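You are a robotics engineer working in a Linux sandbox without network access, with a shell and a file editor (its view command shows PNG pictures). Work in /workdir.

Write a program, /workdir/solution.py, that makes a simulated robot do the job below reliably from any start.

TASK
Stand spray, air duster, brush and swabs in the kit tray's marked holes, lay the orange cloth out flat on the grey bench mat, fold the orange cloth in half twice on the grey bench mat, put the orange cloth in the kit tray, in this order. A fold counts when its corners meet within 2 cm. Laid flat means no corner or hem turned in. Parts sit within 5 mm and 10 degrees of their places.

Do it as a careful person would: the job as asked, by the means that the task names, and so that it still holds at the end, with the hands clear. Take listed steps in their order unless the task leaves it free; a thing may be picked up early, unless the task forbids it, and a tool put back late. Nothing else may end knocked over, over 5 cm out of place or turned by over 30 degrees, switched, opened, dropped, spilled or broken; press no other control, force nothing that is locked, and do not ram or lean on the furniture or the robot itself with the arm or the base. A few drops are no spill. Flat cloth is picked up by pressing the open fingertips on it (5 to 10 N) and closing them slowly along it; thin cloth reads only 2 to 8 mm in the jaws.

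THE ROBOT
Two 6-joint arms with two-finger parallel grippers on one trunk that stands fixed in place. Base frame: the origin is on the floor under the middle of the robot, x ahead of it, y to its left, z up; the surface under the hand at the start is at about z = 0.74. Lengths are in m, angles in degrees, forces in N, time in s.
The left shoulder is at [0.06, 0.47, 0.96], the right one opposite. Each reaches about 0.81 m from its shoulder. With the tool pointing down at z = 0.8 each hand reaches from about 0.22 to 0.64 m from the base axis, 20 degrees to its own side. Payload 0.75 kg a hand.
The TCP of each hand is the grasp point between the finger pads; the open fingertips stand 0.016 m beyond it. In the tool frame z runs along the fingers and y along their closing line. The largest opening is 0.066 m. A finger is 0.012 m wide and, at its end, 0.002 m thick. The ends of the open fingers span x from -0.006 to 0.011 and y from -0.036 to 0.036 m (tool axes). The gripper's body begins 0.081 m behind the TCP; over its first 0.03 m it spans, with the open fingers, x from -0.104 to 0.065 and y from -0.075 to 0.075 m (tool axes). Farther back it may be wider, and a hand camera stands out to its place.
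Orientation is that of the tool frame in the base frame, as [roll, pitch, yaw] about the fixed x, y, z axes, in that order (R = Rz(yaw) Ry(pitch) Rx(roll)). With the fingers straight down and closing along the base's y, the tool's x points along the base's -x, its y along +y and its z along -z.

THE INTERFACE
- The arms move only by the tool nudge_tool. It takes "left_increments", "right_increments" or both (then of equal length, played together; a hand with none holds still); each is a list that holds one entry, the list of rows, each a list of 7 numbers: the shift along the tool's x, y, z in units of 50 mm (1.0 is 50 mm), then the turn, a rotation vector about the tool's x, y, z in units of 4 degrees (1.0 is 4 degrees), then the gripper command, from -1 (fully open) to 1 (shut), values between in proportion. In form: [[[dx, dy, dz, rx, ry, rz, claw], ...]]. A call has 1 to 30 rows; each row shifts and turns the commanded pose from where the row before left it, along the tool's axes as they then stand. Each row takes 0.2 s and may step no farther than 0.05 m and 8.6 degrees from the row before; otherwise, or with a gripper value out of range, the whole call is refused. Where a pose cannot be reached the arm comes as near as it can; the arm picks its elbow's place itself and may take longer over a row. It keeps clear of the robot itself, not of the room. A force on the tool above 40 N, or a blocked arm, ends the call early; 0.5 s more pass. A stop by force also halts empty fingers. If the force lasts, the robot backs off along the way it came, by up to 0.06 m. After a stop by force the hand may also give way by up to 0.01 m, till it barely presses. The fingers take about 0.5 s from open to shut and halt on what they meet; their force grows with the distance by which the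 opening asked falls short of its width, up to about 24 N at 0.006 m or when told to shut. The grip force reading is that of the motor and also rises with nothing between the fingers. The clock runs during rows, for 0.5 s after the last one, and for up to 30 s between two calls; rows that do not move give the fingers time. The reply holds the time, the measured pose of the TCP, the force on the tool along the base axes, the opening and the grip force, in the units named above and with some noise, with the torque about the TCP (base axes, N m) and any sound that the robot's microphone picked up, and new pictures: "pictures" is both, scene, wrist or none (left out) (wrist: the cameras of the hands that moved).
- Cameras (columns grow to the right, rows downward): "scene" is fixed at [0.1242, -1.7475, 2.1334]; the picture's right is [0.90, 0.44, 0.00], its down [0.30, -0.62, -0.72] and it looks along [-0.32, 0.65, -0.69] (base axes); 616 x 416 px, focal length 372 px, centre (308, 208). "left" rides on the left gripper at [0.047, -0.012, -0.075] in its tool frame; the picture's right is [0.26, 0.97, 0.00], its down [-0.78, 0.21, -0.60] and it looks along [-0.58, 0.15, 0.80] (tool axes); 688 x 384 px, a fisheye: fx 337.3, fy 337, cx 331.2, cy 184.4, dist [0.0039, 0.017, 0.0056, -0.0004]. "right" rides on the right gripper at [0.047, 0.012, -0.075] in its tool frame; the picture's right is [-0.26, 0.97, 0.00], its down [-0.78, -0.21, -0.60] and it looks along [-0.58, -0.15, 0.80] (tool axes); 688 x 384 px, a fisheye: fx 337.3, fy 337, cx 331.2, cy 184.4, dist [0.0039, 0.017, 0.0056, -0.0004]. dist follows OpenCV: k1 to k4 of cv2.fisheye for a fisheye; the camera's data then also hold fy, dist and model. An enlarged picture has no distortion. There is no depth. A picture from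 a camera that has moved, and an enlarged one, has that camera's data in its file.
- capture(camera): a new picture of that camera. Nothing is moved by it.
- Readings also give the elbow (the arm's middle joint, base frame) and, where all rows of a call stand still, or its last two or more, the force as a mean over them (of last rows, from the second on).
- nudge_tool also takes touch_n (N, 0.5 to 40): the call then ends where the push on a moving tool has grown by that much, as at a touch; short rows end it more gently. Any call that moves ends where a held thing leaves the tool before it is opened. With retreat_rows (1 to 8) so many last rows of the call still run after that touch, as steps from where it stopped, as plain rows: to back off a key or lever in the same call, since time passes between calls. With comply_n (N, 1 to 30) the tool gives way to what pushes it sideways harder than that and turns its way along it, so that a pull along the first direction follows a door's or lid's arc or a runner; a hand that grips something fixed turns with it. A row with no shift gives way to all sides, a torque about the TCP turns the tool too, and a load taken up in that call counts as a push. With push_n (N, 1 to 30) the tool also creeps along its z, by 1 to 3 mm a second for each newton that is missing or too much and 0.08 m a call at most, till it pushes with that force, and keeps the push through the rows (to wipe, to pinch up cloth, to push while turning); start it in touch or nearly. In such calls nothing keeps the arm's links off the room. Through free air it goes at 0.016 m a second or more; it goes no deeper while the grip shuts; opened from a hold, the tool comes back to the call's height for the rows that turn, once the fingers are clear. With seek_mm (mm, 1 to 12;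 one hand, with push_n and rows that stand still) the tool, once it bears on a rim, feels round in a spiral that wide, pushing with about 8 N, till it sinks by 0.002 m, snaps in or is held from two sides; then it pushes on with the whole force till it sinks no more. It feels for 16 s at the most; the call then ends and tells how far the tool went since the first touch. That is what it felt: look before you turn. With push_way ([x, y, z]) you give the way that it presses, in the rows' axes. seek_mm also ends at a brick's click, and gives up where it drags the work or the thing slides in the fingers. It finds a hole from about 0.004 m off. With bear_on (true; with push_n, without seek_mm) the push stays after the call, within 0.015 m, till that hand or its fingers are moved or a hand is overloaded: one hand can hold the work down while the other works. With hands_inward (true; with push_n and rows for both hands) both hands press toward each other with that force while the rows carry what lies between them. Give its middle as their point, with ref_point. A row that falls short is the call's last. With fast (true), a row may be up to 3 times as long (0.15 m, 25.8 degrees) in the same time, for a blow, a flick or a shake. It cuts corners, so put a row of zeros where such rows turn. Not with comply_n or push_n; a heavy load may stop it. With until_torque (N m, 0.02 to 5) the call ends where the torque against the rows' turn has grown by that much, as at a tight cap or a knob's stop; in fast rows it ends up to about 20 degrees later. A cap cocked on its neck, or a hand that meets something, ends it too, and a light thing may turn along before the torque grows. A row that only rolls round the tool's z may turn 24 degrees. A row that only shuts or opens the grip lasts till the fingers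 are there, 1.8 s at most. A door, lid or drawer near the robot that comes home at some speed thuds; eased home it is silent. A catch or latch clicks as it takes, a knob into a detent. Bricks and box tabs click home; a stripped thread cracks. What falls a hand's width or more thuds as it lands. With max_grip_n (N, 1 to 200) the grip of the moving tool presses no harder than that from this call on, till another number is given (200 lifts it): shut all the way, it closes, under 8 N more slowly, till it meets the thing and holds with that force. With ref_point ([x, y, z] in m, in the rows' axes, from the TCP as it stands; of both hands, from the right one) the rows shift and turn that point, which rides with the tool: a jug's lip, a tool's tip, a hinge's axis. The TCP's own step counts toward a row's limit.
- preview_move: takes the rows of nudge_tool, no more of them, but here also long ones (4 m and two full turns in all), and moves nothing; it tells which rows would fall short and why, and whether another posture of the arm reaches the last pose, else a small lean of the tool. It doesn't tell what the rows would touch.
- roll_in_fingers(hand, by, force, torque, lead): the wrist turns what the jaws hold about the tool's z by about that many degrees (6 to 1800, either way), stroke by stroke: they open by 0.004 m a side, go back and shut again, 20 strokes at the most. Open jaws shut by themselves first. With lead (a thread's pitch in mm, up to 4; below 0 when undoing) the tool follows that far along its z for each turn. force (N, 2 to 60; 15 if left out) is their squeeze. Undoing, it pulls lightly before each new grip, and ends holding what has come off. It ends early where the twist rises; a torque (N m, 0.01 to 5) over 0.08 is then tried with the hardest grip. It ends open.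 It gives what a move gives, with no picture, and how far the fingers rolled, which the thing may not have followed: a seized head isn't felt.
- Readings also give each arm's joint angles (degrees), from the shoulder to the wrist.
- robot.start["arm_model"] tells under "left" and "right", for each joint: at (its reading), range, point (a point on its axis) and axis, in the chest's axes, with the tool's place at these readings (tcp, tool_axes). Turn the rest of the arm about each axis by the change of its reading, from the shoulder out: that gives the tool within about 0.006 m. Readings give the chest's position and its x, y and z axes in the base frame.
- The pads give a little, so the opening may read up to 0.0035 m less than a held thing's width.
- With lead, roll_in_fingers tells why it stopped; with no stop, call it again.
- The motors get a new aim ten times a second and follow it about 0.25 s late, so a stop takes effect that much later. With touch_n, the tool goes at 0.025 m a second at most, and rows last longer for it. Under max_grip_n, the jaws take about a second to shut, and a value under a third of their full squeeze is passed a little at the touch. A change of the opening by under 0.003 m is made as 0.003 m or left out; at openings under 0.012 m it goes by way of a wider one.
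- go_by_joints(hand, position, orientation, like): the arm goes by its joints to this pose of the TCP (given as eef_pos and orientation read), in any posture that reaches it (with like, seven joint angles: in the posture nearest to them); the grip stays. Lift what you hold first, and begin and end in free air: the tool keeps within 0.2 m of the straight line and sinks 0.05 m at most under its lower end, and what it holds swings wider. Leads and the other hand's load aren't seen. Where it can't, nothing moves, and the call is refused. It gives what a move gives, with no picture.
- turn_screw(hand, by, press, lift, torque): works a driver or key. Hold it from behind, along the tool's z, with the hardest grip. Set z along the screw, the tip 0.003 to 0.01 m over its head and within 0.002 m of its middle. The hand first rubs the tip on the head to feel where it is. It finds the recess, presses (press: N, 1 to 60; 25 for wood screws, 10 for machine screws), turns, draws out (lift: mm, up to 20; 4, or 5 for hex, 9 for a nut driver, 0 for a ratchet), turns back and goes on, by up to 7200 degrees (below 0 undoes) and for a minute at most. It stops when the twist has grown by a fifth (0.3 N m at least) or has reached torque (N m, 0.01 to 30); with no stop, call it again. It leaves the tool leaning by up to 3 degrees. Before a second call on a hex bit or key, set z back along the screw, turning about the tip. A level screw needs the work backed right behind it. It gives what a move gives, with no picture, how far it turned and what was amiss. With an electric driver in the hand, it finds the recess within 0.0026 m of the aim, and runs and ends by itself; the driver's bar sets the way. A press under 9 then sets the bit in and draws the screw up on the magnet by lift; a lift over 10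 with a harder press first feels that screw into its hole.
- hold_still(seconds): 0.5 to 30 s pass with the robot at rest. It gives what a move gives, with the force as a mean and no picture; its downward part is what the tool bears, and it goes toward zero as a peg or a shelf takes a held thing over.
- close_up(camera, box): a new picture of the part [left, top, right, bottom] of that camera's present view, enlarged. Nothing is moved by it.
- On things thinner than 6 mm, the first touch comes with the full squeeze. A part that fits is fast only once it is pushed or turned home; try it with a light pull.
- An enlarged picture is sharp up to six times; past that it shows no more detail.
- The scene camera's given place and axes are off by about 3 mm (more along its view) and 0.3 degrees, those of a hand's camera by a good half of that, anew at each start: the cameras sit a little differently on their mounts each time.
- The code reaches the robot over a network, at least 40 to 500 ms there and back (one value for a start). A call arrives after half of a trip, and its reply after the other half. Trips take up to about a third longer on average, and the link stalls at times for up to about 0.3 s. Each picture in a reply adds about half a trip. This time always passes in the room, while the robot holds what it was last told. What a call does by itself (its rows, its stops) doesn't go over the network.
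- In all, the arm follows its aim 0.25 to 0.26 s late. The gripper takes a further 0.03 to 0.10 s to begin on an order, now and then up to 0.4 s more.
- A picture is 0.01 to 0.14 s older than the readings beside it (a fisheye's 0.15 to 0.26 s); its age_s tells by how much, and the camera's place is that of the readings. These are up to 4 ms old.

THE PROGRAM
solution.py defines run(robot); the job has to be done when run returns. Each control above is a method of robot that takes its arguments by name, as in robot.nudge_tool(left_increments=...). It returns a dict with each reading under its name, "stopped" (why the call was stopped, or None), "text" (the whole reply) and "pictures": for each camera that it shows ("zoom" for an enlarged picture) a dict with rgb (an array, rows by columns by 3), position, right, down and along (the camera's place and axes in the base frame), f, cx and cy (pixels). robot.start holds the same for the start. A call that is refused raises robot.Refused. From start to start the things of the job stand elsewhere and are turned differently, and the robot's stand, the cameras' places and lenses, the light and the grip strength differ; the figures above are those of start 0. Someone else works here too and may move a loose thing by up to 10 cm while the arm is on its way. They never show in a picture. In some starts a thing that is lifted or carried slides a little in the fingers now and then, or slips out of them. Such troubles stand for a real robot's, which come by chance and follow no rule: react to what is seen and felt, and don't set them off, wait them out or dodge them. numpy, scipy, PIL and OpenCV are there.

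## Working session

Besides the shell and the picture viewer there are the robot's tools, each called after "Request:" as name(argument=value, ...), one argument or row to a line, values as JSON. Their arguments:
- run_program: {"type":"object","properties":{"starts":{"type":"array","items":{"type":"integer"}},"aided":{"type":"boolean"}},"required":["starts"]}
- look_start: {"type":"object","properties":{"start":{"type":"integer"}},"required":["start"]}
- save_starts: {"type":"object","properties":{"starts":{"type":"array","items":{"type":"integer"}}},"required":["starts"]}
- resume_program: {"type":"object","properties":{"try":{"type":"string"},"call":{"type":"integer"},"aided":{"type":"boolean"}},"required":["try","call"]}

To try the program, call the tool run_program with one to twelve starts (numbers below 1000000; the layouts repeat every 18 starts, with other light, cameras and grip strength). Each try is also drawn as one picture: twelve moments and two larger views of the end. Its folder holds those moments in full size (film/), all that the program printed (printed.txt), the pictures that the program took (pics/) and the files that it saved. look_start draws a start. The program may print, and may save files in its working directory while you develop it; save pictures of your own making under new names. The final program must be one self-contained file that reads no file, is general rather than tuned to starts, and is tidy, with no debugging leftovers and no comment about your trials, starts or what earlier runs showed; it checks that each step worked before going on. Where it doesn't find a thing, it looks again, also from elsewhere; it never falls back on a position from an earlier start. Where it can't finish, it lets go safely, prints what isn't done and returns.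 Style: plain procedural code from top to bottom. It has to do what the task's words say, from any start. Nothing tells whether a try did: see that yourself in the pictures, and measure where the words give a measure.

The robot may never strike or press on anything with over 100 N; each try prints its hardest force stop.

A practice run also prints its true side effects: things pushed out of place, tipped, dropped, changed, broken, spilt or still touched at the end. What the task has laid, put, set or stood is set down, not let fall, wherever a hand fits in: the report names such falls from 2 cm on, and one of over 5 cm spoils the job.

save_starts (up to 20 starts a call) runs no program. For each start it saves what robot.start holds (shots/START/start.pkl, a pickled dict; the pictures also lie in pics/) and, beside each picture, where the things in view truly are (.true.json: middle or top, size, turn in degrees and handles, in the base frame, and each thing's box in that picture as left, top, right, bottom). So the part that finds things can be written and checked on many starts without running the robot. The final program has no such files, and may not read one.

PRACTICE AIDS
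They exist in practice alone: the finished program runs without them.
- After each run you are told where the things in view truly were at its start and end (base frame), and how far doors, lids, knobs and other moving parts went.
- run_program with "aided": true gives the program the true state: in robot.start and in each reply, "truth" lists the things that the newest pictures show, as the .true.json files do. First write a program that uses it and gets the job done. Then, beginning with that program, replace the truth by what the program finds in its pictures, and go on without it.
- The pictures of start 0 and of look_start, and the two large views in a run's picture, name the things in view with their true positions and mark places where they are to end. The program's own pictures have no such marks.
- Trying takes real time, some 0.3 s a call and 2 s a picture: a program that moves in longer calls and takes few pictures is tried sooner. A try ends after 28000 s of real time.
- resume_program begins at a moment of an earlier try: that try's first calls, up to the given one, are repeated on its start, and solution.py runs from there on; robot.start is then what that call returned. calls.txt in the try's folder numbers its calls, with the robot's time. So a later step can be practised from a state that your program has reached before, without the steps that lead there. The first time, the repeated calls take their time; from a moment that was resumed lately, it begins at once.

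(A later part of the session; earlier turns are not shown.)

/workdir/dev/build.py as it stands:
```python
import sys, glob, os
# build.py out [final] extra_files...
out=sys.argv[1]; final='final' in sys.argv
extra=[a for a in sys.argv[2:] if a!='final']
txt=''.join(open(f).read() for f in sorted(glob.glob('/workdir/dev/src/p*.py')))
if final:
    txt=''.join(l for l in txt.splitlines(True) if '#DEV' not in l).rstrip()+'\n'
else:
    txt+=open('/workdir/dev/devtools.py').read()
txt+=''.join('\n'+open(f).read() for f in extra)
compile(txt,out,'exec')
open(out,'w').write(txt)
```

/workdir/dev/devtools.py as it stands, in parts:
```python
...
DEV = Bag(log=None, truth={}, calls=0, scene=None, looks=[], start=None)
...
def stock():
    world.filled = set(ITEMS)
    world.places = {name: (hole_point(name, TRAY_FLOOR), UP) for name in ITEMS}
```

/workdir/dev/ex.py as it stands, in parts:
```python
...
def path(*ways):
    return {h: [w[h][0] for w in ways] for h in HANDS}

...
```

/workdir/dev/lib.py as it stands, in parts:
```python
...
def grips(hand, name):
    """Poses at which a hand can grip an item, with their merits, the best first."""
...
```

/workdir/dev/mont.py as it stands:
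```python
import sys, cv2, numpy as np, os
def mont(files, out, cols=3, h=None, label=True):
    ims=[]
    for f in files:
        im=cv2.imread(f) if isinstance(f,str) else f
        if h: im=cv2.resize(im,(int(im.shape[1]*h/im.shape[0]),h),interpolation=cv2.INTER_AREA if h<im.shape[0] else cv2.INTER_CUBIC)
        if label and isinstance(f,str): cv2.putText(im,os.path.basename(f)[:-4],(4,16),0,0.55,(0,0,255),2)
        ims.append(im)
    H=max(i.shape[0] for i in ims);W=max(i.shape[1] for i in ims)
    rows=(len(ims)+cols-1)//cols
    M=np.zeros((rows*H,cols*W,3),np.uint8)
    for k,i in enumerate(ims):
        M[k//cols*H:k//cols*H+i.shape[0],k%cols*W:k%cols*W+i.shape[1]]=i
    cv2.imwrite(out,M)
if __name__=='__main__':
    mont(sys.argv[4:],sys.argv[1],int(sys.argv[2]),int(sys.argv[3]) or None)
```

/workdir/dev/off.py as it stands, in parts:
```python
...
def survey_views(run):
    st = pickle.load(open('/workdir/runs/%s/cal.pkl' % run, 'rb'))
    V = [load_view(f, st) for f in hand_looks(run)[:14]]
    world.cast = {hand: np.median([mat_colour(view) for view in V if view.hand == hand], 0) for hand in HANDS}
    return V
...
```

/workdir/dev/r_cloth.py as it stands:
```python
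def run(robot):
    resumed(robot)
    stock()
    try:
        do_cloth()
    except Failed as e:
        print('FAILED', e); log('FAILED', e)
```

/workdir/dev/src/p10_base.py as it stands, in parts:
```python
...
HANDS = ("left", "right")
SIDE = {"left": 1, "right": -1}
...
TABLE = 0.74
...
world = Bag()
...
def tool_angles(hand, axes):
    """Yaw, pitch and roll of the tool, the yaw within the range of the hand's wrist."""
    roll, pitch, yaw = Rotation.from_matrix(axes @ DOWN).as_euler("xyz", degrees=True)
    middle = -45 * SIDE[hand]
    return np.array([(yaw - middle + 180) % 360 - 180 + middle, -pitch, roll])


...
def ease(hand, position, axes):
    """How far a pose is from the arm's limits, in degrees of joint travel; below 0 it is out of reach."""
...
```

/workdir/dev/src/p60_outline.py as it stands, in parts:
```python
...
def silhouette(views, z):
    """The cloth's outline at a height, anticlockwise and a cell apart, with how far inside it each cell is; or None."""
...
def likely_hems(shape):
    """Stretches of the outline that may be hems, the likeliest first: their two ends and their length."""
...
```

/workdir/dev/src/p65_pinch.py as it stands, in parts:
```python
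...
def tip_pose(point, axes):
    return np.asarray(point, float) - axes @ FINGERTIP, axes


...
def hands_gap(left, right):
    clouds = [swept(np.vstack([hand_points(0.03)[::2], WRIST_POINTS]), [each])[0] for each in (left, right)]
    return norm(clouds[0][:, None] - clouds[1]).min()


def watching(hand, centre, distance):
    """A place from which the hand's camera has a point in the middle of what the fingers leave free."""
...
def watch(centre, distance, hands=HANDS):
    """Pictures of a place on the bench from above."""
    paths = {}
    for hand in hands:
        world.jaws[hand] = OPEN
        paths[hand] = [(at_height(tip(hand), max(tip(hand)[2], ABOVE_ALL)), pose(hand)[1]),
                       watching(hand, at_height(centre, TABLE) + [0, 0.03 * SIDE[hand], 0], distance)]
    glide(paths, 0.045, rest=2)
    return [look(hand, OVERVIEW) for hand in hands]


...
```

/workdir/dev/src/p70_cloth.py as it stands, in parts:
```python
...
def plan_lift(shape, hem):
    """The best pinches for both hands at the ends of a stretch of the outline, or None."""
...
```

```bash
cd /workdir; cat dev/src/p50_items.py; cat dev/lg.py dev/shp.py dev/looks.py dev/off.py
```

```text
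# ---------------------------------------------------------------- standing the items in the tray

PAD = np.array([0.003, 0.0, 0.0])
CAMERA = np.array([0.047, 0.0, -0.075])
BACK_OFF = 0.085
LEAN = 6.0
STOCK_LOOKS = [(0.34, 0.16, 1.05, 0, 5, 0), (0.40, 0.32, 1.02, -55, 8, 0)]


def take_stock(views):
    """Notes where the cloth and the loose items are."""
    map_heap(views)
    for name in ITEMS.keys() - world.filled:
        place = find_item(name, views)
        world.places.pop(name, None)
        if place is not None:
            world.places[name] = place
        log("stock", name, place)  #DEV


def look_round(places):
    views = []
    for place in places:
        goals = {hand: mirrored(hand, *place) for hand in HANDS}
        move({hand: [(at_height(pose(hand)[0], max(pose(hand)[0][2], 0.93)), pose(hand)[1]), goals[hand]]
              for hand in HANDS}, 0.045, rest=1)
        views += [look(hand) for hand in HANDS]
    return views


def search_items():
    """Looks round until every item that is still to be placed has been found."""
    views = []
    for places in (STOCK_LOOKS, SURVEY[1:5], SECOND_SURVEY):
        views += look_round(places)
        take_stock(views)
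        if len(world.places) == len(ITEMS):
            return


def hole_point(name, z=RACK_TOP):
    return to_base(world.tray, (HOLE_X, HOLES[name][0], z))


def jaw_gap(name):
    return min(2 * max(ITEMS[name].radius, ITEMS[name].cap) + 0.024, OPEN)


def backed_off(goal, distance=BACK_OFF):
    return goal[0] - distance * unit(goal[1][:, 2] - UP), goal[1]


def in_tool(goal, place):
    return goal[1].T @ (place[0] - goal[0]), goal[1].T @ place[1]


def in_base(goal, hold):
    return goal[0] + goal[1] @ hold[0], goal[1] @ hold[1]


def held_place(hand):
    return in_base(pose(hand), world.held[hand])


def upright_pose(hold, foot, yaw, lean=(0, 0, 0)):
    """The tool's pose that has a held item upright, or leaning (way and degrees), with its foot at a point."""
    axis = tool(yaw) @ hold[1]
    axes = turn(unit(np.cross(axis, UP)) * np.arccos(np.clip(axis[2], -1, 1))) @ tool(yaw)
    axes = turn(np.cross(UP, np.radians(lean))) @ axes
    return foot - axes @ hold[0], axes


def merit(hand, name, goal, lift=0.07):
    """How good a pose at an item is, for room round the hand and for reach; below 0 it won't do."""
    poses = [goal, backed_off(goal), (goal[0] + UP * lift, goal[1])]
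    reach = min(ease(hand, *each) for each in poses)
    if reach < 1.5 or abs(tool_angles(hand, goal[1])[0] + 45 * SIDE[hand]) > 170:
        return -1.0
    cloud = swept(hand_points(jaw_gap(name)), between(hand, goal, poses[1], np.linspace(0, 1, 6)))
    gap = min(room(cloud, name, cloth=False).min(), cloth_distance(cloud).min() + 0.006, cloud[..., 2].min() - TABLE + 0.006)
    return -1.0 if gap < 0.004 else min(gap / 0.018, 1) + 0.5 * min(reach / 10, 1)


def grips(hand, name):
    """Poses at which a hand can grip an item, with their merits, the best first."""
    foot, axis = world.places[name]
    point = foot + axis * ITEMS[name].grip
    if axis[2] > 0.7:
        outward = bearing(point - SHOULDER[hand])
        options = [(tool(outward + swing, pitch), abs(pitch - 27) / 60 + abs(swing) / 300)
                   for pitch in (18, 27, 36, 45, 54) for swing in range(-180, 180, 15)]
    else:
        point = at_height(foot + axis * 0.05, max(point[2], TABLE + 0.0195))
        options = [(tool(bearing(way * axis), -way * pitch), cost)
                   for way, pitch, cost in ((1, 36, 0), (1, 29, 0.1), (-1, 48, 0.2), (-1, 42, 0.3))]
    rated = []
    for axes, cost in options:
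        goal = point - axes @ PAD, axes
        value = merit(hand, name, goal)
        if value > 0:
            sight = np.linspace(goal[0] + axes @ CAMERA, foot + 0.015 * axis, 12)
            rated.append((value - cost - 0.4 * (room(sight, name, cloth=False).min() < 0.008), goal))
    return sorted(rated, key=lambda option: -option[0])


def best_yaw(hand, name, hold, foot, yaws, lift=0.0):
    """The merit of the best yaw for setting a held item down at a point, and that yaw."""
    return max((merit(hand, name, upright_pose(hold, foot, yaw), lift) - 0.001 * rank, yaw) for rank, yaw in enumerate(yaws))


def hole_yaw(name, hold):
    return best_yaw("right", name, hold, hole_point(name, TRAY_FLOOR), (75, 60, 90, 45, 105, 30, 15, 0), 0.06)


def grip_for_hole(name):
    """The right hand's best grip with which the item can go straight into its hole, or None."""
    fits = {}
    for _, goal in grips("right", name) if world.places[name][1][2] > 0.7 else ():
        pitch = round(tool_angles("right", goal[1])[1])
        if pitch not in fits:
            fits[pitch] = pitch <= 45 and hole_yaw(name, in_tool(goal, world.places[name]))[0] > 0
        if fits[pitch]:
            return goal
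    return None


def free_spot(hand, name, hold):
    """A place on the mat to stand a held item where the right hand can take it, and the yaw for it."""
    spots = to_base(world.mat, level_grid(0.03 - np.array(MAT_HALF), np.subtract(MAT_HALF, 0.03), TABLE, 0.02)).reshape(-1, 3)
    gaps = np.minimum(room(spots + UP * 0.01, name), room(spots + UP * 0.08, name)) - ITEMS[name].radius
    far = np.maximum(*(norm((spots - SHOULDER[each])[:, :2]) for each in (hand, "right")))
    order = np.argsort(np.maximum(far, 0.55) - 2 * np.minimum(gaps, 0.04) + 0.02 * norm(spots - pose(hand)[0]))
    known = world.places[name]
    try:
        for handy, spot in product((True, False), spots[order][gaps[order] > 0.015][:60]):
            outward = bearing(spot - SHOULDER[hand])
            value, yaw = best_yaw(hand, name, hold, spot, [outward + swing for swing in (0, 30, -30, 60, -60, 120, -120, 180)], 0.06)
            world.places[name] = spot, UP
            if value > 0 and (not handy or grip_for_hole(name)):
                return spot, yaw
        raise Failed("there is no free place on the mat for the " + name)
    finally:
        world.places[name] = known


def holds_item(hand, name):
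    item = ITEMS[name]
    return 2 * min(item.radius, item.cap) - 0.006 < opening(hand) < 2 * max(item.radius, item.cap) + 0.004


def pick_item(hand, name, goal):
    """Grips an item, aiming anew just before. Returns whether it is held."""
    place = world.places[name]
    world.jaws[hand] = jaw_gap(name)
    if travel(hand, backed_off(goal)):
        return False
    for stage in (backed_off(goal), backed_off(goal, 0.04)):
        if move({hand: [(stage[0] + world.places[name][0] - place[0], stage[1])]}, 0.02, rest=1):
            return False
        view = look(hand, NEAR)
        seen, count = fit_item(name, world.places[name], [view], STANDING if place[1][2] > 0.7 else LYING)
        log("aim", name, count, likeness(name, seen, [view]), (seen[0] - world.places[name][0]) * 1000)  #DEV
        if count < 12 or norm(seen[0] - place[0]) > 0.01:
            return False
        world.places[name] = seen
    goal = goal[0] + seen[0] - place[0], goal[1]
    if move({hand: [goal]}, 0.012):
        return False
    move({hand: [(goal[0] + (goal[0] - pose(hand)[0]) * [1, 1, 0], goal[1])]})
    set_jaws({hand: 2 * ITEMS[name].radius - 0.008}, rows=5)
    set_jaws({hand: 0.0})
    log("gripped", name, opening(hand), world.reply[hand + "_grip_force"], (pose(hand)[0] - goal[0]) * 1000)  #DEV
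    if not holds_item(hand, name):
        return False
    foot, axis = in_tool(pose(hand), seen)
    world.held[hand] = world.grasp = foot * [1, 0, 1], unit(axis * [1, 0, 1])
    return True


def let_go(hand, name):
    """Opens the jaws round an item and draws back from it."""
    world.held.pop(hand, None)
    world.jaws[hand] = opening(hand)
    set_jaws({hand: jaw_gap(name)}, rows=3)
    move({hand: [backed_off(pose(hand), 0.03), backed_off(pose(hand))]}, 0.015)


def check_hold(hand, name):
    """Looks at how the item sits in the fingers now. Returns the picture, or None if the item is gone."""
    for again in (False, True):
        if again:
            move({hand: [(pose(hand)[0] + 0.02 * UP, pose(hand)[1])]}, rest=1)
        if not holds_item(hand, name):
            return None
        view = look(hand, NEAR)
        place = find_in_fingers(name, view, in_base(pose(hand), world.grasp))
        if place is not None:
            log("hold", name, (in_tool(pose(hand), place)[0] - world.held[hand][0]) * 1000, np.degrees(in_tool(pose(hand), place)[1] - world.held[hand][1]))  #DEV
            world.held[hand] = in_tool(pose(hand), place)
            break
    outline = project(view, item_points(name, held_place(hand)))
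    cv2.fillConvexPoly(view.clear, cv2.convexHull(np.round(outline).astype(np.int32)), 0)
    return view


def carry(hand, name, foot, yaw):
    """Takes the held item's foot to a point. Returns a picture from there, or None if that fails."""
    if held_place(hand)[0][2] < TABLE + 0.025:
        position, axes = pose(hand)
        move({hand: [(position + UP * (0.04 if held_place(hand)[1][2] > 0.7 else 0.09), axes)]}, 0.015, rest=1)
        if check_hold(hand, name) is None:
            return None
    for _ in range(4):
        points = np.vstack([hand_points(opening(hand)), item_points(name, world.held[hand])])
        stopped = travel(hand, upright_pose(world.held[hand], foot, yaw), points, name, 0.03)
        view = check_hold(hand, name)
        if view is None or not stopped and norm(held_place(hand)[0] - foot - 0.008 * UP) < 0.022:
            return view
    return None


def guide(hand, yaw, foot, lean=(0, 0, 0)):
    """Brings the held item's foot down to a point, making up for how it trails. Returns the point to aim at."""
    aim = foot
    for height in (0.012, 0.005, 0.0):
        move({hand: [upright_pose(world.held[hand], aim + height * UP, yaw, lean)]}, 0.008)
        aim = aim + 0.8 * np.clip(foot - held_place(hand)[0], -0.005, 0.005) * [1, 1, 0]
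    return aim


def lower(hand, yaw, aim, floor, limit, lean=(0, 0, 0)):
    """Lowers the held item in small steps until its foot is down at the floor or the upward force is at the limit."""
    for _ in range(20):
        if force(hand)[2] > limit or held_place(hand)[0][2] < floor:
            break
        aim = aim - 0.0015 * UP
        move({hand: [upright_pose(world.held[hand], aim, yaw, lean)]})
    log("lowered", held_place(hand)[0] * 1000, (held_place(hand)[0] - aim) * 1000, force(hand), limit)  #DEV
    return aim


def stand_on_mat(hand, name):
    """Sets the held item down where the right hand can take it."""
    for _ in range(3):
        spot, yaw = free_spot(hand, name, world.held[hand])
        log("spot", spot, yaw)  #DEV
        if carry(hand, name, spot + 0.035 * UP, yaw) is not None:
            aim = guide(hand, yaw, spot + 0.006 * UP)
            lower(hand, yaw, aim, TABLE - 0.008, force(hand)[2] + 3)
            world.places[name] = at_height(held_place(hand)[0], TABLE), UP
            return True
        if not holds_item(hand, name):
            break
    return False


def refit_tray(view, name):
    """Corrects the tray's frame from a picture of an item's hole. Returns whether that hole is seen."""
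    shifts = level_grid((-0.02, -0.02), (0.0201, 0.0201), 0, 0.001).reshape(-1, 3)
    ring = np.array([heading(angle) for angle in range(0, 360, 12)])
    inner, outer = (project(view, hole_point(name) + shifts[:, None] + (HOLES[name][1] + gap) * ring)
                    for gap in (-0.0012, 0.0012))
    seen = np.minimum(sample(view.clear, inner), sample(view.clear, outer)) > 0.99
    dark = sample(view.grey, outer) < 0.75 * np.percentile(view.grey, 97)
    scores = (seen * dark * np.clip((sample(view.light, outer) - sample(view.light, inner)) / 0.25, -1, 1)).mean(1)
    log("hole", scores.max(), shifts[scores.argmax()] * 1000)  #DEV
    if scores.max() < 0.3:
        return False
    world.tray = world.tray + shifts[scores.argmax()]
    view.marks = []
    mark_rack(view, 6)
    if view.marks:
        adjust([view], 2, slice(37, 39), 2)
    for other in world.filled:
        world.places[other] = hole_point(other, TRAY_FLOOR), UP
    return True


def enter_hole(name, yaw, camera, side):
    """Lowers the item into its hole: straight, or leaning to a side, its low edge first. Returns whether it went in."""
    hand, way = "right", side * heading(yaw + 90)
    lean = LEAN * way
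    edge = ITEMS[name].radius * np.sin(np.radians(norm(lean)))
    aim = guide(hand, yaw, hole_point(name, RACK_TOP + edge + 0.004) - 0.0025 * way, lean)
    free = min(force(hand)[2], 1.0)
    if side:
        aim = lower(hand, yaw, aim, RACK_TOP - edge - 0.001, free + 2, lean) + 0.0035 * way - 0.003 * UP
        move({hand: [upright_pose(world.held[hand], aim + 0.003 * way + 0.002 * UP, yaw, lean),
                     upright_pose(world.held[hand], aim, yaw)]}, 0.002)
        aim = aim - 0.001 * way
    aim = lower(hand, yaw, aim, RACK_TOP - 0.008, free + (5 if side else 3))
    foot = held_place(hand)[0]
    if foot[2] < RACK_TOP - 0.008 and force(hand)[2] < free + 5:
        aim = aim + (TRAY_FLOOR + 0.006 - foot[2]) * UP
        move({hand: [upright_pose(world.held[hand], aim, yaw)]}, 0.004)
        lower(hand, yaw, aim, TRAY_FLOOR - 0.006, free + 5)
        if held_place(hand)[0][2] < TRAY_FLOOR + 0.008:
            return True
    elif not side and abs(foot[2] - RACK_TOP) < 0.008:
        # The foot rests on the rack, which tells how far from the camera it is.
        world.held[hand] = in_tool(pose(hand), (foot + (foot - camera) * (RACK_TOP - foot[2]) / (foot - camera)[2],
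                                                held_place(hand)[1]))
    move({hand: [upright_pose(world.held[hand], at_height(held_place(hand)[0], RACK_TOP + 0.03), yaw)]}, 0.008)
    return False


def stand_in_hole(name):
    """Puts the item that the right hand holds into its hole. Returns whether it went in."""
    hand = "right"
    for sides in ((0, 0, 1), (0, -1), (0, 1)):
        value, yaw = hole_yaw(name, world.held[hand])
        view = carry(hand, name, hole_point(name) + 0.035 * UP, yaw) if value > 0 else None
        if view is None or hole_yaw(name, world.held[hand])[0] < 0:
            return False
        if not refit_tray(view, name):
            continue
        camera = hole_point(name) + view.position - held_place(hand)[0]
        if any(enter_hole(name, yaw, camera, side) for side in sides):
            world.places[name] = hole_point(name, TRAY_FLOOR), UP
            return True
    return False


def stand_item(name):
    for _ in range(10):
        if name not in world.places:
            search_items()
        if name not in world.places:
            raise Failed("the " + name + " was not found")
        hand, goal = "right", grip_for_hole(name)
        direct = goal is not None
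        if not direct:
            options = sorted(((value, each, grip) for each in HANDS for value, grip in grips(each, name)[:8]), key=lambda option: -option[0])
            if not options:
                raise Failed("no hand can get at the " + name)
            _, hand, goal = options[0]
        log("plan", name, hand, direct, tool_angles(hand, goal[1]))  #DEV
        if pose(OTHER[hand])[0][1] * SIDE[OTHER[hand]] < 0.28:
            park(OTHER[hand])
        held = pick_item(hand, name, goal)
        if held and direct and stand_in_hole(name):
            let_go(hand, name)
            world.filled.add(name)
            return
        stood = held and holds_item(hand, name) and stand_on_mat(hand, name)
        let_go(hand, name)
        if not stood:
            search_items()
    raise Failed("the " + name + " could not be stood in its hole")


import sys,re
# lg.py run [skip-regex] [from] [n]
skip=sys.argv[2] if len(sys.argv)>2 else 'stock|aim'
a=int(sys.argv[3]) if len(sys.argv)>3 else 0; n=int(sys.argv[4]) if len(sys.argv)>4 else 80
out=[]
for l in open('/workdir/runs/%s/log.txt'%sys.argv[1]):
    m=re.match(r'\[(\d+) ',l)
    if m and int(m.group(1))<a or re.search(skip,l): continue
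    out.append(re.sub(r'(\d*[1-9]\d*\.\d)\d+(?=[,\]])',r'\1',re.sub(r'(0\.\d\d\d)\d+',r'\1',l.rstrip())).replace(', ',' ')[:220])
print('\n'.join(out[:n]))
"""python3 dev/shp.py cols RUN[:lo-hi] ... -> plan views of the watch looks with outline, hems, truth"""
import sys; sys.path.insert(0,'/workdir/dev')
from off import *
def draw(V, label, z=TABLE+0.004, size=380):
    shape=silhouette(V,z)
    if shape is None: print(label,'no cloth'); return np.zeros((size,size,3),np.uint8)
    m=shape.middle; lo=m[:2]-0.22; hi=m[:2]+0.2195
    grid=level_grid(lo,hi,z,0.001)
    im=sample(V[0].raw.astype(np.float32),project(V[0],grid))[...,::-1].astype(np.uint8)
    im=np.ascontiguousarray(im[::-1,::-1])
    px=lambda p:(int(round(439-(p[1]-lo[1])*1000)),int(round(439-(p[0]-lo[0])*1000)))
    cv2.polylines(im,[np.array([px(p) for p in shape.outline])],True,(0,200,0),1)
    H=likely_hems(shape)
    for k,h in enumerate(H[:2]): cv2.line(im,px(h.ends[0]),px(h.ends[1]),[(0,0,255),(255,0,255)][k],2-k)
    t=DEV.truth.get('orange cloth'); q=four_corners(shape)
    if t:
        c=mine(t['own_corners'])
        for k,p in enumerate(c): cv2.circle(im,px(p),2,(255,0,0),-1); cv2.putText(im,str(k),px(p),0,0.6,(255,0,0),2)
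    print(label,'cover %.2f'%shape.cover,'true',t and t['lies_open'],'whole',shape.whole,'hems',[(round(h.score,3),round(h.length,3)) for h in H[:2]] if not VERB else '',*([(q.sides*1000).round().astype(int),(q.diagonals*1000).round().astype(int),q.bends.round().astype(int),'dent %.0f bulge %.0f'%(q.dent*1000,q.bulge*1000)] if VERB else []))
    cv2.putText(im,label,(4,16),0,0.55,(0,0,255),2)
    return cv2.resize(im,(size,size),interpolation=cv2.INTER_AREA)
VERB='v' in sys.argv
if __name__=='__main__':
    ims=[]
    for r in [a for a in sys.argv[2:] if a!='v']:
        r,_,rng=r.partition(':'); lo_,hi_=map(int,(rng or '0-99999').split('-'))
        if hasattr(DEV,'gauge'): del DEV.gauge
        F=hand_looks(r)
        for a,b in zip(F,F[1:]):
            n=int(os.path.basename(a)[:4])
            if 'left' in a and 'right' in b and int(os.path.basename(b)[:4])-n==1 and lo_<=n<=hi_:
                d=pickle.load(open(a,'rb'))
                if d['tag'] and d['reply']['left_eef_pos'][2]>0.93:
                    V=[load_view(a),load_view(b)]
                    ims.append(draw(V,'%s s%s %d %s'%(r[:3],r.split('start')[1],n,d['tag'])))
    mont(ims,'/workdir/pics/m.png',int(sys.argv[1]))
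# looks.py run cols size calls...   montage of saved looks
import sys, glob, pickle, cv2, numpy as np
cols,size=int(sys.argv[1]),int(sys.argv[2]); ims=[]; run=None
for a in sys.argv[3:]:
    if 'start' in a: run=a; continue
    fs=sorted(glob.glob('/workdir/runs/%s/looks/*.pkl'%run))
    if '-' in a:
        lo,hi=a.split(':')[0].split('-'); cam=a.split(':')[1] if ':' in a else ''
        fs=[f for f in fs if int(lo)<=int(f.split('/')[-1][:4])<=int(hi) and cam in f.split('/')[-1]]
    else: fs=[f for f in fs if int(f.split('/')[-1][:4])==int(a)]
    for f in fs:
        d=pickle.load(open(f,'rb')); im=cv2.imdecode(d['png'],1)
        if im.shape[1]>im.shape[0]:
            c=(im.shape[1]-im.shape[0])//2; im=im[:,c:c+im.shape[0]]
        im=cv2.resize(im,(size,size),interpolation=cv2.INTER_AREA)
        cv2.putText(im,'%s %s %s'%(run.split('start')[1],f.split('/')[-1][:6],d.get('tag','')),(4,16),0,0.5,(0,255,255),1,cv2.LINE_AA); ims.append(im)
ims+=[np.zeros_like(ims[0])]*(-len(ims)%cols)
cv2.imwrite('/workdir/pics/m.png',np.vstack([np.hstack(ims[i:i+cols]) for i in range(0,len(ims),cols)]))
import os, sys, glob, pickle
os.system('cd /workdir && python3 dev/build.py dev/lib.py')
sys.path.insert(0, '/workdir/dev')
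from lib import *
import lib
from mont import mont
DEV.offline = True
def raw(f):
    d = pickle.load(open(f, 'rb')); d['picture']['rgb'] = cv2.imdecode(d['png'], 1)[..., ::-1].copy(); return d
def load_view(f, state=None):
    d = raw(f)
    st = d['state']
    if state is not None: st = dict(st, error=state[0], mat=state[1], tray=state[2])
    if st.get('cast') is None: st.pop('cast', 0)
    for k, v in st.items(): setattr(world, k, v)
    world.reply = d['reply']; DEV.truth = d['truth']
    v = make_view(d['camera'], d['picture']); v.name = os.path.basename(f)[:-4]; v.raw = d['picture']['rgb']; v.tag = d['tag']
    return v
def hand_looks(run):
    return [f for f in sorted(glob.glob('/workdir/runs/%s/looks/*.pkl' % run)) if 'scene' not in f]
def survey_views(run):
    st = pickle.load(open('/workdir/runs/%s/cal.pkl' % run, 'rb'))
    V = [load_view(f, st) for f in hand_looks(run)[:14]]
    world.cast = {hand: np.median([mat_colour(view) for view in V if view.hand == hand], 0) for hand in HANDS}
    return V
def bgr(v): return np.ascontiguousarray(v.raw[..., ::-1])
def dots(im, v, P, col=(0, 0, 255), r=1):
    for u in project(v, np.asarray(P).reshape(-1, 3)):
        if abs(u).max() < 5000: cv2.circle(im, (int(round(u[0] * 16)), int(round(u[1] * 16))), int(r * 16), col, -1, cv2.LINE_AA, 4)
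TRUE = {'spray': 'screen spray bottle', 'air duster': 'air duster can', 'brush': 'keyboard brush', 'swabs': 'swab tube'}
```

```bash
cd /workdir; cat > dev/an23.py <<'EOF'
import sys; sys.path.insert(0,'/workdir/dev')
from off import *
import time
for run in sorted(glob.glob('/workdir/runs/*')):
    if not os.path.exists(run+'/cal.pkl'): continue
    r=os.path.basename(run)
    try: V=survey_views(r)
    except Exception as e: print(r,'x',e); continue
    if hasattr(DEV,'gauge'): del DEV.gauge
    world.heap=[]; stock()
    t=time.time()
    shape=silhouette(V,TABLE+0.004)
    hems=likely_hems(shape)
    t1=time.time()
    out=[]
    for hem in hems[:3]:
        p=plan_lift(shape,hem)
        out.append((round(hem.score,3),hem.ends[:,:2].round(2).tolist(), p and (round(p.loss,3),round(p.swing),p.outward,round(p.half,3),[g.yaw for g in p.grips.values()])))
    print(r,'%.1f %.1f'%(t1-t,time.time()-t1)); [print('   ',o) for o in out]
for hand in HANDS:
    for c in [(0.43,0,0.74),(0.5,0.1,0.74),(0.38,0.04,0.74)]:
        for d in (0.47,0.34):
            p,a=watching(hand,np.array(c)+[0,0.03*SIDE[hand],0],d); print(hand,c,d,p.round(3),tool_angles(hand,a).round(),round(ease(hand,*tip_pose(p,a)),1))
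for c in [(0.43,0,0.74),(0.5,0.1,0.74),(0.38,0.04,0.74)]:
    for d in (0.47,0.34):
        print(hands_gap(*[tip_pose(*watching(h,np.array(c)+[0,0.03*SIDE[h],0],d)) for h in HANDS]))
EOF
python3 dev/an23.py 2>&1 | tail -90
```

```text
numpy/_core/fromnumeric.py:3860: RuntimeWarning: Mean of empty slice.
  return _methods._mean(a, axis=axis, dtype=dtype,
numpy/_core/_methods.py:144: RuntimeWarning: invalid value encountered in scalar divide
  ret = ret.dtype.type(ret / rcount)
Traceback (most recent call last):
  File "/workdir/dev/an23.py", line 10, in <module>
    world.heap=[]; stock()
                   ~~~~~^^
  File "/workdir/dev/lib.py", line 2030, in stock
    world.places = {name: (hole_point(name, TRAY_FLOOR), UP) for name in ITEMS}
                           ~~~~~~~~~~^^^^^^^^^^^^^^^^^^
  File "/workdir/dev/lib.py", line 1036, in hole_point
    return to_base(world.tray, (HOLE_X, HOLES[name][0], z))
                   ^^^^^^^^^^
AttributeError: 'types.SimpleNamespace' object has no attribute 'tray'
```

```bash
cd /workdir; ls runs | tr '\n' ' '; for r in runs/*; do if [ -f $r/cal.pkl ]; then echo $r $(ls $r/looks | wc -l); fi; done; sed -i "s/    if hasattr(DEV,'gauge'): del DEV.gauge/    if len(V)<14: continue\n    if hasattr(DEV,'gauge'): del DEV.gauge/" dev/an23.py; python3 dev/an23.py 2>&1 | tail -90
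```

```text
002_start8 003_start0 004_start0 004_start15 004_start6 005_start10 006_start1 006_start10 006_start11 006_start12 006_start13 006_start2 006_start3 006_start4 006_start5 006_start7 006_start8 006_start9 007_start10 007_start3 008_start10 008_start28 008_start46 008_start64 009_start13 010_start1 010_start2 010_start3 010_start4 011_start1 011_start2 011_start3 011_start4 012_start1 012_start2 012_start3 012_start4 013_start1 013_start2 013_start4 013_start9 014_start1 014_start2 014_start3 014_start4 014_start5 014_start7 014_start8 014_start9 015_start10 015_start28 015_start46 015_start64 016_start28 017_start64 018_start13 018_start31 018_start49 018_start67 019_start13 020_start13 021_start13 022_start13 023_start13 024_start13 025_start13 026_start4 027_start4 028_start4 029_start4 030_start4 031_start4 032_start4 033_start4 034_start4 035_start4 036_start4 037_start4 runs/004_start0 0
runs/004_start15 0
runs/004_start6 0
runs/006_start1 14
runs/006_start10 14
runs/006_start11 14
runs/006_start12 14
runs/006_start13 14
runs/006_start2 14
runs/006_start3 14
runs/006_start4 14
runs/006_start5 14
runs/006_start7 14
runs/006_start8 14
runs/006_start9 14
runs/008_start28 26
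runs/008_start46 26
runs/008_start64 26
runs/018_start31 34
runs/018_start49 34
runs/018_start67 34
006_start1 0.1 0.2
    (np.float64(0.225), [[0.39, -0.14], [0.43, 0.09]], (np.float64(0.056), 21, np.True_, np.float64(0.113), [np.int64(-30), np.int64(-75)]))
    (np.float64(0.2), [[0.31, 0.04], [0.39, -0.14]], None)
    (np.float64(0.178), [[0.39, -0.14], [0.49, 0.03]], (np.float64(0.054), 32, np.True_, np.float64(0.086), [np.int64(-120), np.int64(105)]))
006_start10 0.1 0.1
    (np.float64(0.313), [[0.47, -0.1], [0.46, 0.18]], (np.float64(0.048), -3, np.True_, np.float64(0.118), [np.int64(-105), np.int64(-60)]))
    (np.float64(0.247), [[0.29, 0.05], [0.47, -0.1]], (np.float64(0.045), -51, np.False_, np.float64(0.114), [np.int64(15), np.int64(-30)]))
    (np.float64(0.205), [[0.46, 0.18], [0.29, 0.05]], (np.float64(0.053), 44, np.False_, np.float64(0.119), [np.int64(45), np.int64(0)]))
006_start11 0.1 0.2
    (np.float64(0.228), [[0.39, 0.01], [0.42, 0.24]], (np.float64(0.047), 16, np.True_, np.float64(0.12), [np.int64(-30), np.int64(120)]))
    (np.float64(0.189), [[0.27, 0.16], [0.39, 0.01]], None)
    (np.float64(0.166), [[0.3, 0.17], [0.39, 0.01]], None)
006_start12 0.1 0.1
    (np.float64(0.288), [[0.5, -0.23], [0.48, 0.05]], (np.float64(0.045), -4, np.True_, np.float64(0.124), [np.int64(-105), np.int64(120)]))
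    (np.float64(0.265), [[0.33, -0.04], [0.5, -0.23]], (np.float64(0.039), -45, np.False_, np.float64(0.125), [np.int64(-60), np.int64(-45)]))
    (np.float64(0.237), [[0.33, -0.09], [0.5, -0.23]], (np.float64(0.041), -50, np.False_, np.float64(0.096), [np.int64(0), np.int64(120)]))
006_start13 0.1 0.1
    (np.float64(0.266), [[0.51, -0.15], [0.49, 0.11]], (np.float64(0.05), 2, np.True_, np.float64(0.123), [np.int64(60), np.int64(75)]))
    (np.float64(0.195), [[0.49, 0.11], [0.34, -0.03]], None)
    (np.float64(0.188), [[0.34, 0.03], [0.51, -0.15]], (np.float64(0.046), -40, np.False_, np.float64(0.118), [np.int64(105), np.int64(75)]))
006_start2 0.1 0.2
    (np.float64(0.285), [[0.47, -0.2], [0.5, 0.08]], (np.float64(0.052), 7, np.True_, np.float64(0.12), [np.int64(-45), np.int64(90)]))
    (np.float64(0.266), [[0.37, 0.02], [0.47, -0.2]], (np.float64(0.037), -27, np.False_, np.float64(0.118), [np.int64(105), np.int64(90)]))
    (np.float64(0.244), [[0.35, -0.01], [0.47, -0.2]], None)
006_start3 0.1 0.1
    (np.float64(0.272), [[0.47, -0.14], [0.5, 0.12]], (np.float64(0.044), 9, np.True_, np.float64(0.126), [np.int64(45), np.int64(90)]))
    (np.float64(0.255), [[0.47, -0.14], [0.53, 0.09]], (np.float64(0.045), 9, np.True_, np.float64(0.102), [np.int64(30), np.int64(120)]))
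    (np.float64(0.244), [[0.47, -0.14], [0.46, 0.12]], (np.float64(0.045), -1, np.True_, np.float64(0.127), [np.int64(-60), np.int64(120)]))
006_start4 0.1 0.2
    (np.float64(0.287), [[0.53, -0.18], [0.54, 0.1]], (np.float64(0.056), 4, np.True_, np.float64(0.127), [np.int64(-90), np.int64(90)]))
    (np.float64(0.25), [[0.37, 0.03], [0.53, -0.18]], None)
    (np.float64(0.225), [[0.36, -0.0], [0.53, -0.18]], None)
006_start5 0.1 0.2
    (np.float64(0.293), [[0.39, -0.1], [0.45, 0.17]], (np.float64(0.058), 18, np.True_, np.float64(0.126), [np.int64(60), np.int64(75)]))
    (np.float64(0.238), [[0.31, 0.11], [0.39, -0.1]], None)
    (np.float64(0.184), [[0.39, -0.1], [0.5, 0.06]], (np.float64(0.047), 33, np.True_, np.float64(0.085), [np.int64(15), np.int64(-105)]))
006_start7 0.1 0.2
    (np.float64(0.303), [[0.51, -0.16], [0.51, 0.12]], (np.float64(0.048), -2, np.True_, np.float64(0.124), [np.int64(-105), np.int64(-60)]))
    (np.float64(0.231), [[0.38, 0.02], [0.51, -0.16]], (np.float64(0.047), -44, np.False_, np.float64(0.127), [np.int64(105), np.int64(-45)]))
    (np.float64(0.213), [[0.37, -0.02], [0.51, -0.16]], None)
006_start8 0.1 0.1
    (np.float64(0.234), [[0.47, -0.18], [0.42, 0.06]], (np.float64(0.048), -7, np.True_, np.float64(0.121), [np.int64(75), np.int64(75)]))
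    (np.float64(0.228), [[0.47, -0.18], [0.45, 0.05]], (np.float64(0.048), -5, np.True_, np.float64(0.098), [np.int64(45), np.int64(-75)]))
    (np.float64(0.214), [[0.28, -0.04], [0.47, -0.18]], (np.float64(0.05), -57, np.False_, np.float64(0.111), [np.int64(-15), np.int64(75)]))
006_start9 0.1 0.2
    (np.float64(0.27), [[0.59, -0.15], [0.58, 0.11]], (np.float64(0.064), -5, np.True_, np.float64(0.118), [np.int64(-90), np.int64(-15)]))
    (np.float64(0.246), [[0.44, 0.03], [0.59, -0.15]], (np.float64(0.053), -42, np.False_, np.float64(0.12), [np.int64(120), np.int64(-15)]))
    (np.float64(0.217), [[0.59, -0.15], [0.53, 0.1]], (np.float64(0.054), -12, np.True_, np.float64(0.125), [np.int64(-45), np.int64(-15)]))
008_start28 0.1 0.1
    (np.float64(0.315), [[0.47, -0.1], [0.46, 0.18]], (np.float64(0.049), -3, np.True_, np.float64(0.119), [np.int64(-105), np.int64(-60)]))
    (np.float64(0.236), [[0.29, 0.05], [0.47, -0.1]], (np.float64(0.045), -52, np.False_, np.float64(0.117), [np.int64(15), np.int64(-30)]))
    (np.float64(0.224), [[0.47, -0.1], [0.42, 0.15]], (np.float64(0.043), -10, np.True_, np.float64(0.125), [np.int64(-30), np.int64(-60)]))
008_start46 0.1 0.1
    (np.float64(0.314), [[0.46, -0.1], [0.46, 0.18]], (np.float64(0.051), -3, np.True_, np.float64(0.123), [np.int64(-90), np.int64(-60)]))
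    (np.float64(0.251), [[0.3, 0.06], [0.46, -0.1]], None)
    (np.float64(0.228), [[0.46, -0.1], [0.42, 0.15]], (np.float64(0.044), -7, np.True_, np.float64(0.128), [np.int64(-45), np.int64(-60)]))
008_start64 0.1 0.1
    (np.float64(0.319), [[0.47, -0.1], [0.46, 0.18]], (np.float64(0.052), -4, np.True_, np.float64(0.117), [np.int64(-105), np.int64(-45)]))
    (np.float64(0.232), [[0.47, -0.1], [0.42, 0.16]], (np.float64(0.044), -6, np.True_, np.float64(0.128), [np.int64(-45), np.int64(120)]))
    (np.float64(0.228), [[0.29, 0.05], [0.47, -0.1]], None)
018_start31 0.1 0.2
    (np.float64(0.267), [[0.51, -0.16], [0.49, 0.11]], (np.float64(0.052), 4, np.True_, np.float64(0.124), [np.int64(45), np.int64(75)]))
    (np.float64(0.194), [[0.49, 0.11], [0.34, -0.03]], None)
    (np.float64(0.187), [[0.35, 0.03], [0.51, -0.16]], None)
018_start49 0.1 0.1
    (np.float64(0.267), [[0.51, -0.16], [0.49, 0.11]], (np.float64(0.049), 2, np.True_, np.float64(0.126), [np.int64(60), np.int64(75)]))
    (np.float64(0.198), [[0.34, 0.02], [0.51, -0.16]], (np.float64(0.045), -39, np.False_, np.float64(0.119), [np.int64(105), np.int64(75)]))
    (np.float64(0.195), [[0.49, 0.11], [0.34, -0.03]], None)
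018_start67 0.1 0.2
    (np.float64(0.272), [[0.51, -0.16], [0.49, 0.11]], (np.float64(0.05), 2, np.True_, np.float64(0.125), [np.int64(60), np.int64(75)]))
    (np.float64(0.196), [[0.49, 0.11], [0.34, -0.03]], None)
    (np.float64(0.185), [[0.35, 0.03], [0.51, -0.16]], (np.float64(0.046), -42, np.False_, np.float64(0.116), [np.int64(105), np.int64(60)]))
left (0.43, 0, 0.74) 0.47 [0.44  0.119 1.116] [ -9.  12. -14.] 6.1
left (0.43, 0, 0.74) 0.34 [0.47  0.07  0.993] [ -9.   9. -11.] 7.1
left (0.5, 0.1, 0.74) 0.47 [0.487 0.202 1.119] [ -9.  15. -11.] 8.7
left (0.5, 0.1, 0.74) 0.34 [0.529 0.161 0.996] [-9. 11. -8.] 10.0
left (0.38, 0.04, 0.74) 0.47 [0.408 0.139 1.119] [ -9.   9. -11.] 10.1
left (0.38, 0.04, 0.74) 0.34 [0.423 0.111 0.993] [ -9.   9. -11.] 20.3
right (0.43, 0, 0.74) 0.47 [ 0.44  -0.119  1.116] [ 9. 12. 14.] 6.1
right (0.43, 0, 0.74) 0.34 [ 0.47  -0.07   0.993] [ 9.  9. 11.] 7.1
right (0.5, 0.1, 0.74) 0.47 [ 0.475 -0.073  1.098] [ 6. 18. 22.] 6.3
right (0.5, 0.1, 0.74) 0.34 [ 0.507 -0.021  0.983] [ 6. 18. 22.] 7.1
right (0.38, 0.04, 0.74) 0.47 [ 0.403 -0.086  1.113] [ 9. 10. 15.] 7.1
right (0.38, 0.04, 0.74) 0.34 [ 0.427 -0.033  0.992] [ 9.  8. 12.] 8.1
0.14120219147280688
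0.02795221265582168
0.19232181991411573
0.09643773456286184
0.12307929518988618
0.03551536935431889ls: cannot access 'runs/004_start0/looks': No such file or directory
ls: cannot access 'runs/004_start15/looks': No such file or directory
ls: cannot access 'runs/004_start6/looks': No such file or directory
```

```bash
cd /workdir; sed -i 's/at_height(centre, TABLE) + \[0, 0.03 \* SIDE\[hand\], 0\], distance/at_height(centre, TABLE) + [0, 0.045 * SIDE[hand], 0], distance/' dev/src/p65_pinch.py; python3 dev/build.py solution.py dev/r_cloth.py
```

```text
(no output)
```

Request:
resume_program(
  try="014_start4",
  call=180,
  aided=true,
)

```text
start 4: the program ran to its end; ended at 904 s after 391 calls; force stops 0; side effects: none; picture: runs/038_start4/film.png
truly, at the start (base frame, m): screen spray bottle middle [0.259, 0.098, 0.795], turned 136.0 degrees; air duster can middle [0.602, 0.207, 0.802], turned -110.0 degrees; keyboard brush middle [0.29, 0.163, 0.788], turned -58.0 degrees; swab tube middle [0.378, 0.142, 0.783], turned -144.0 degrees; orange cloth middle [0.449, -0.031, 0.759], its own corners [[0.348, 0.009, 0.767], [0.433, -0.053, 0.743], [0.527, -0.183, 0.748], [0.535, 0.1, 0.745]], 38% lying open; grey bench mat top [0.484, -0.048, 0.74], turned -90.0 degrees; kit tray top [0.315, -0.29, 0.744], turned -90.0 degrees; kit tray middle [0.355, -0.29, 0.757], turned -90.0 degrees
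truly, at the end (base frame, m): screen spray bottle middle [0.473, -0.211, 0.799], turned 98.0 degrees; air duster can middle [0.471, -0.267, 0.806], turned -105.0 degrees; keyboard brush middle [0.471, -0.323, 0.792], turned -67.0 degrees; swab tube middle [0.471, -0.371, 0.787], turned -132.0 degrees; orange cloth middle [0.438, 0.023, 0.745], its own corners [[0.28, 0.177, 0.745], [0.311, -0.126, 0.743], [0.57, -0.145, 0.743], [0.587, 0.168, 0.743]], 87% lying open; grey bench mat top [0.484, -0.048, 0.74], turned -90.0 degrees; kit tray top [0.315, -0.29, 0.744], turned -90.0 degrees; kit tray middle [0.355, -0.29, 0.757], turned -90.0 degrees
FAILED the orange cloth could not be laid out flat
```

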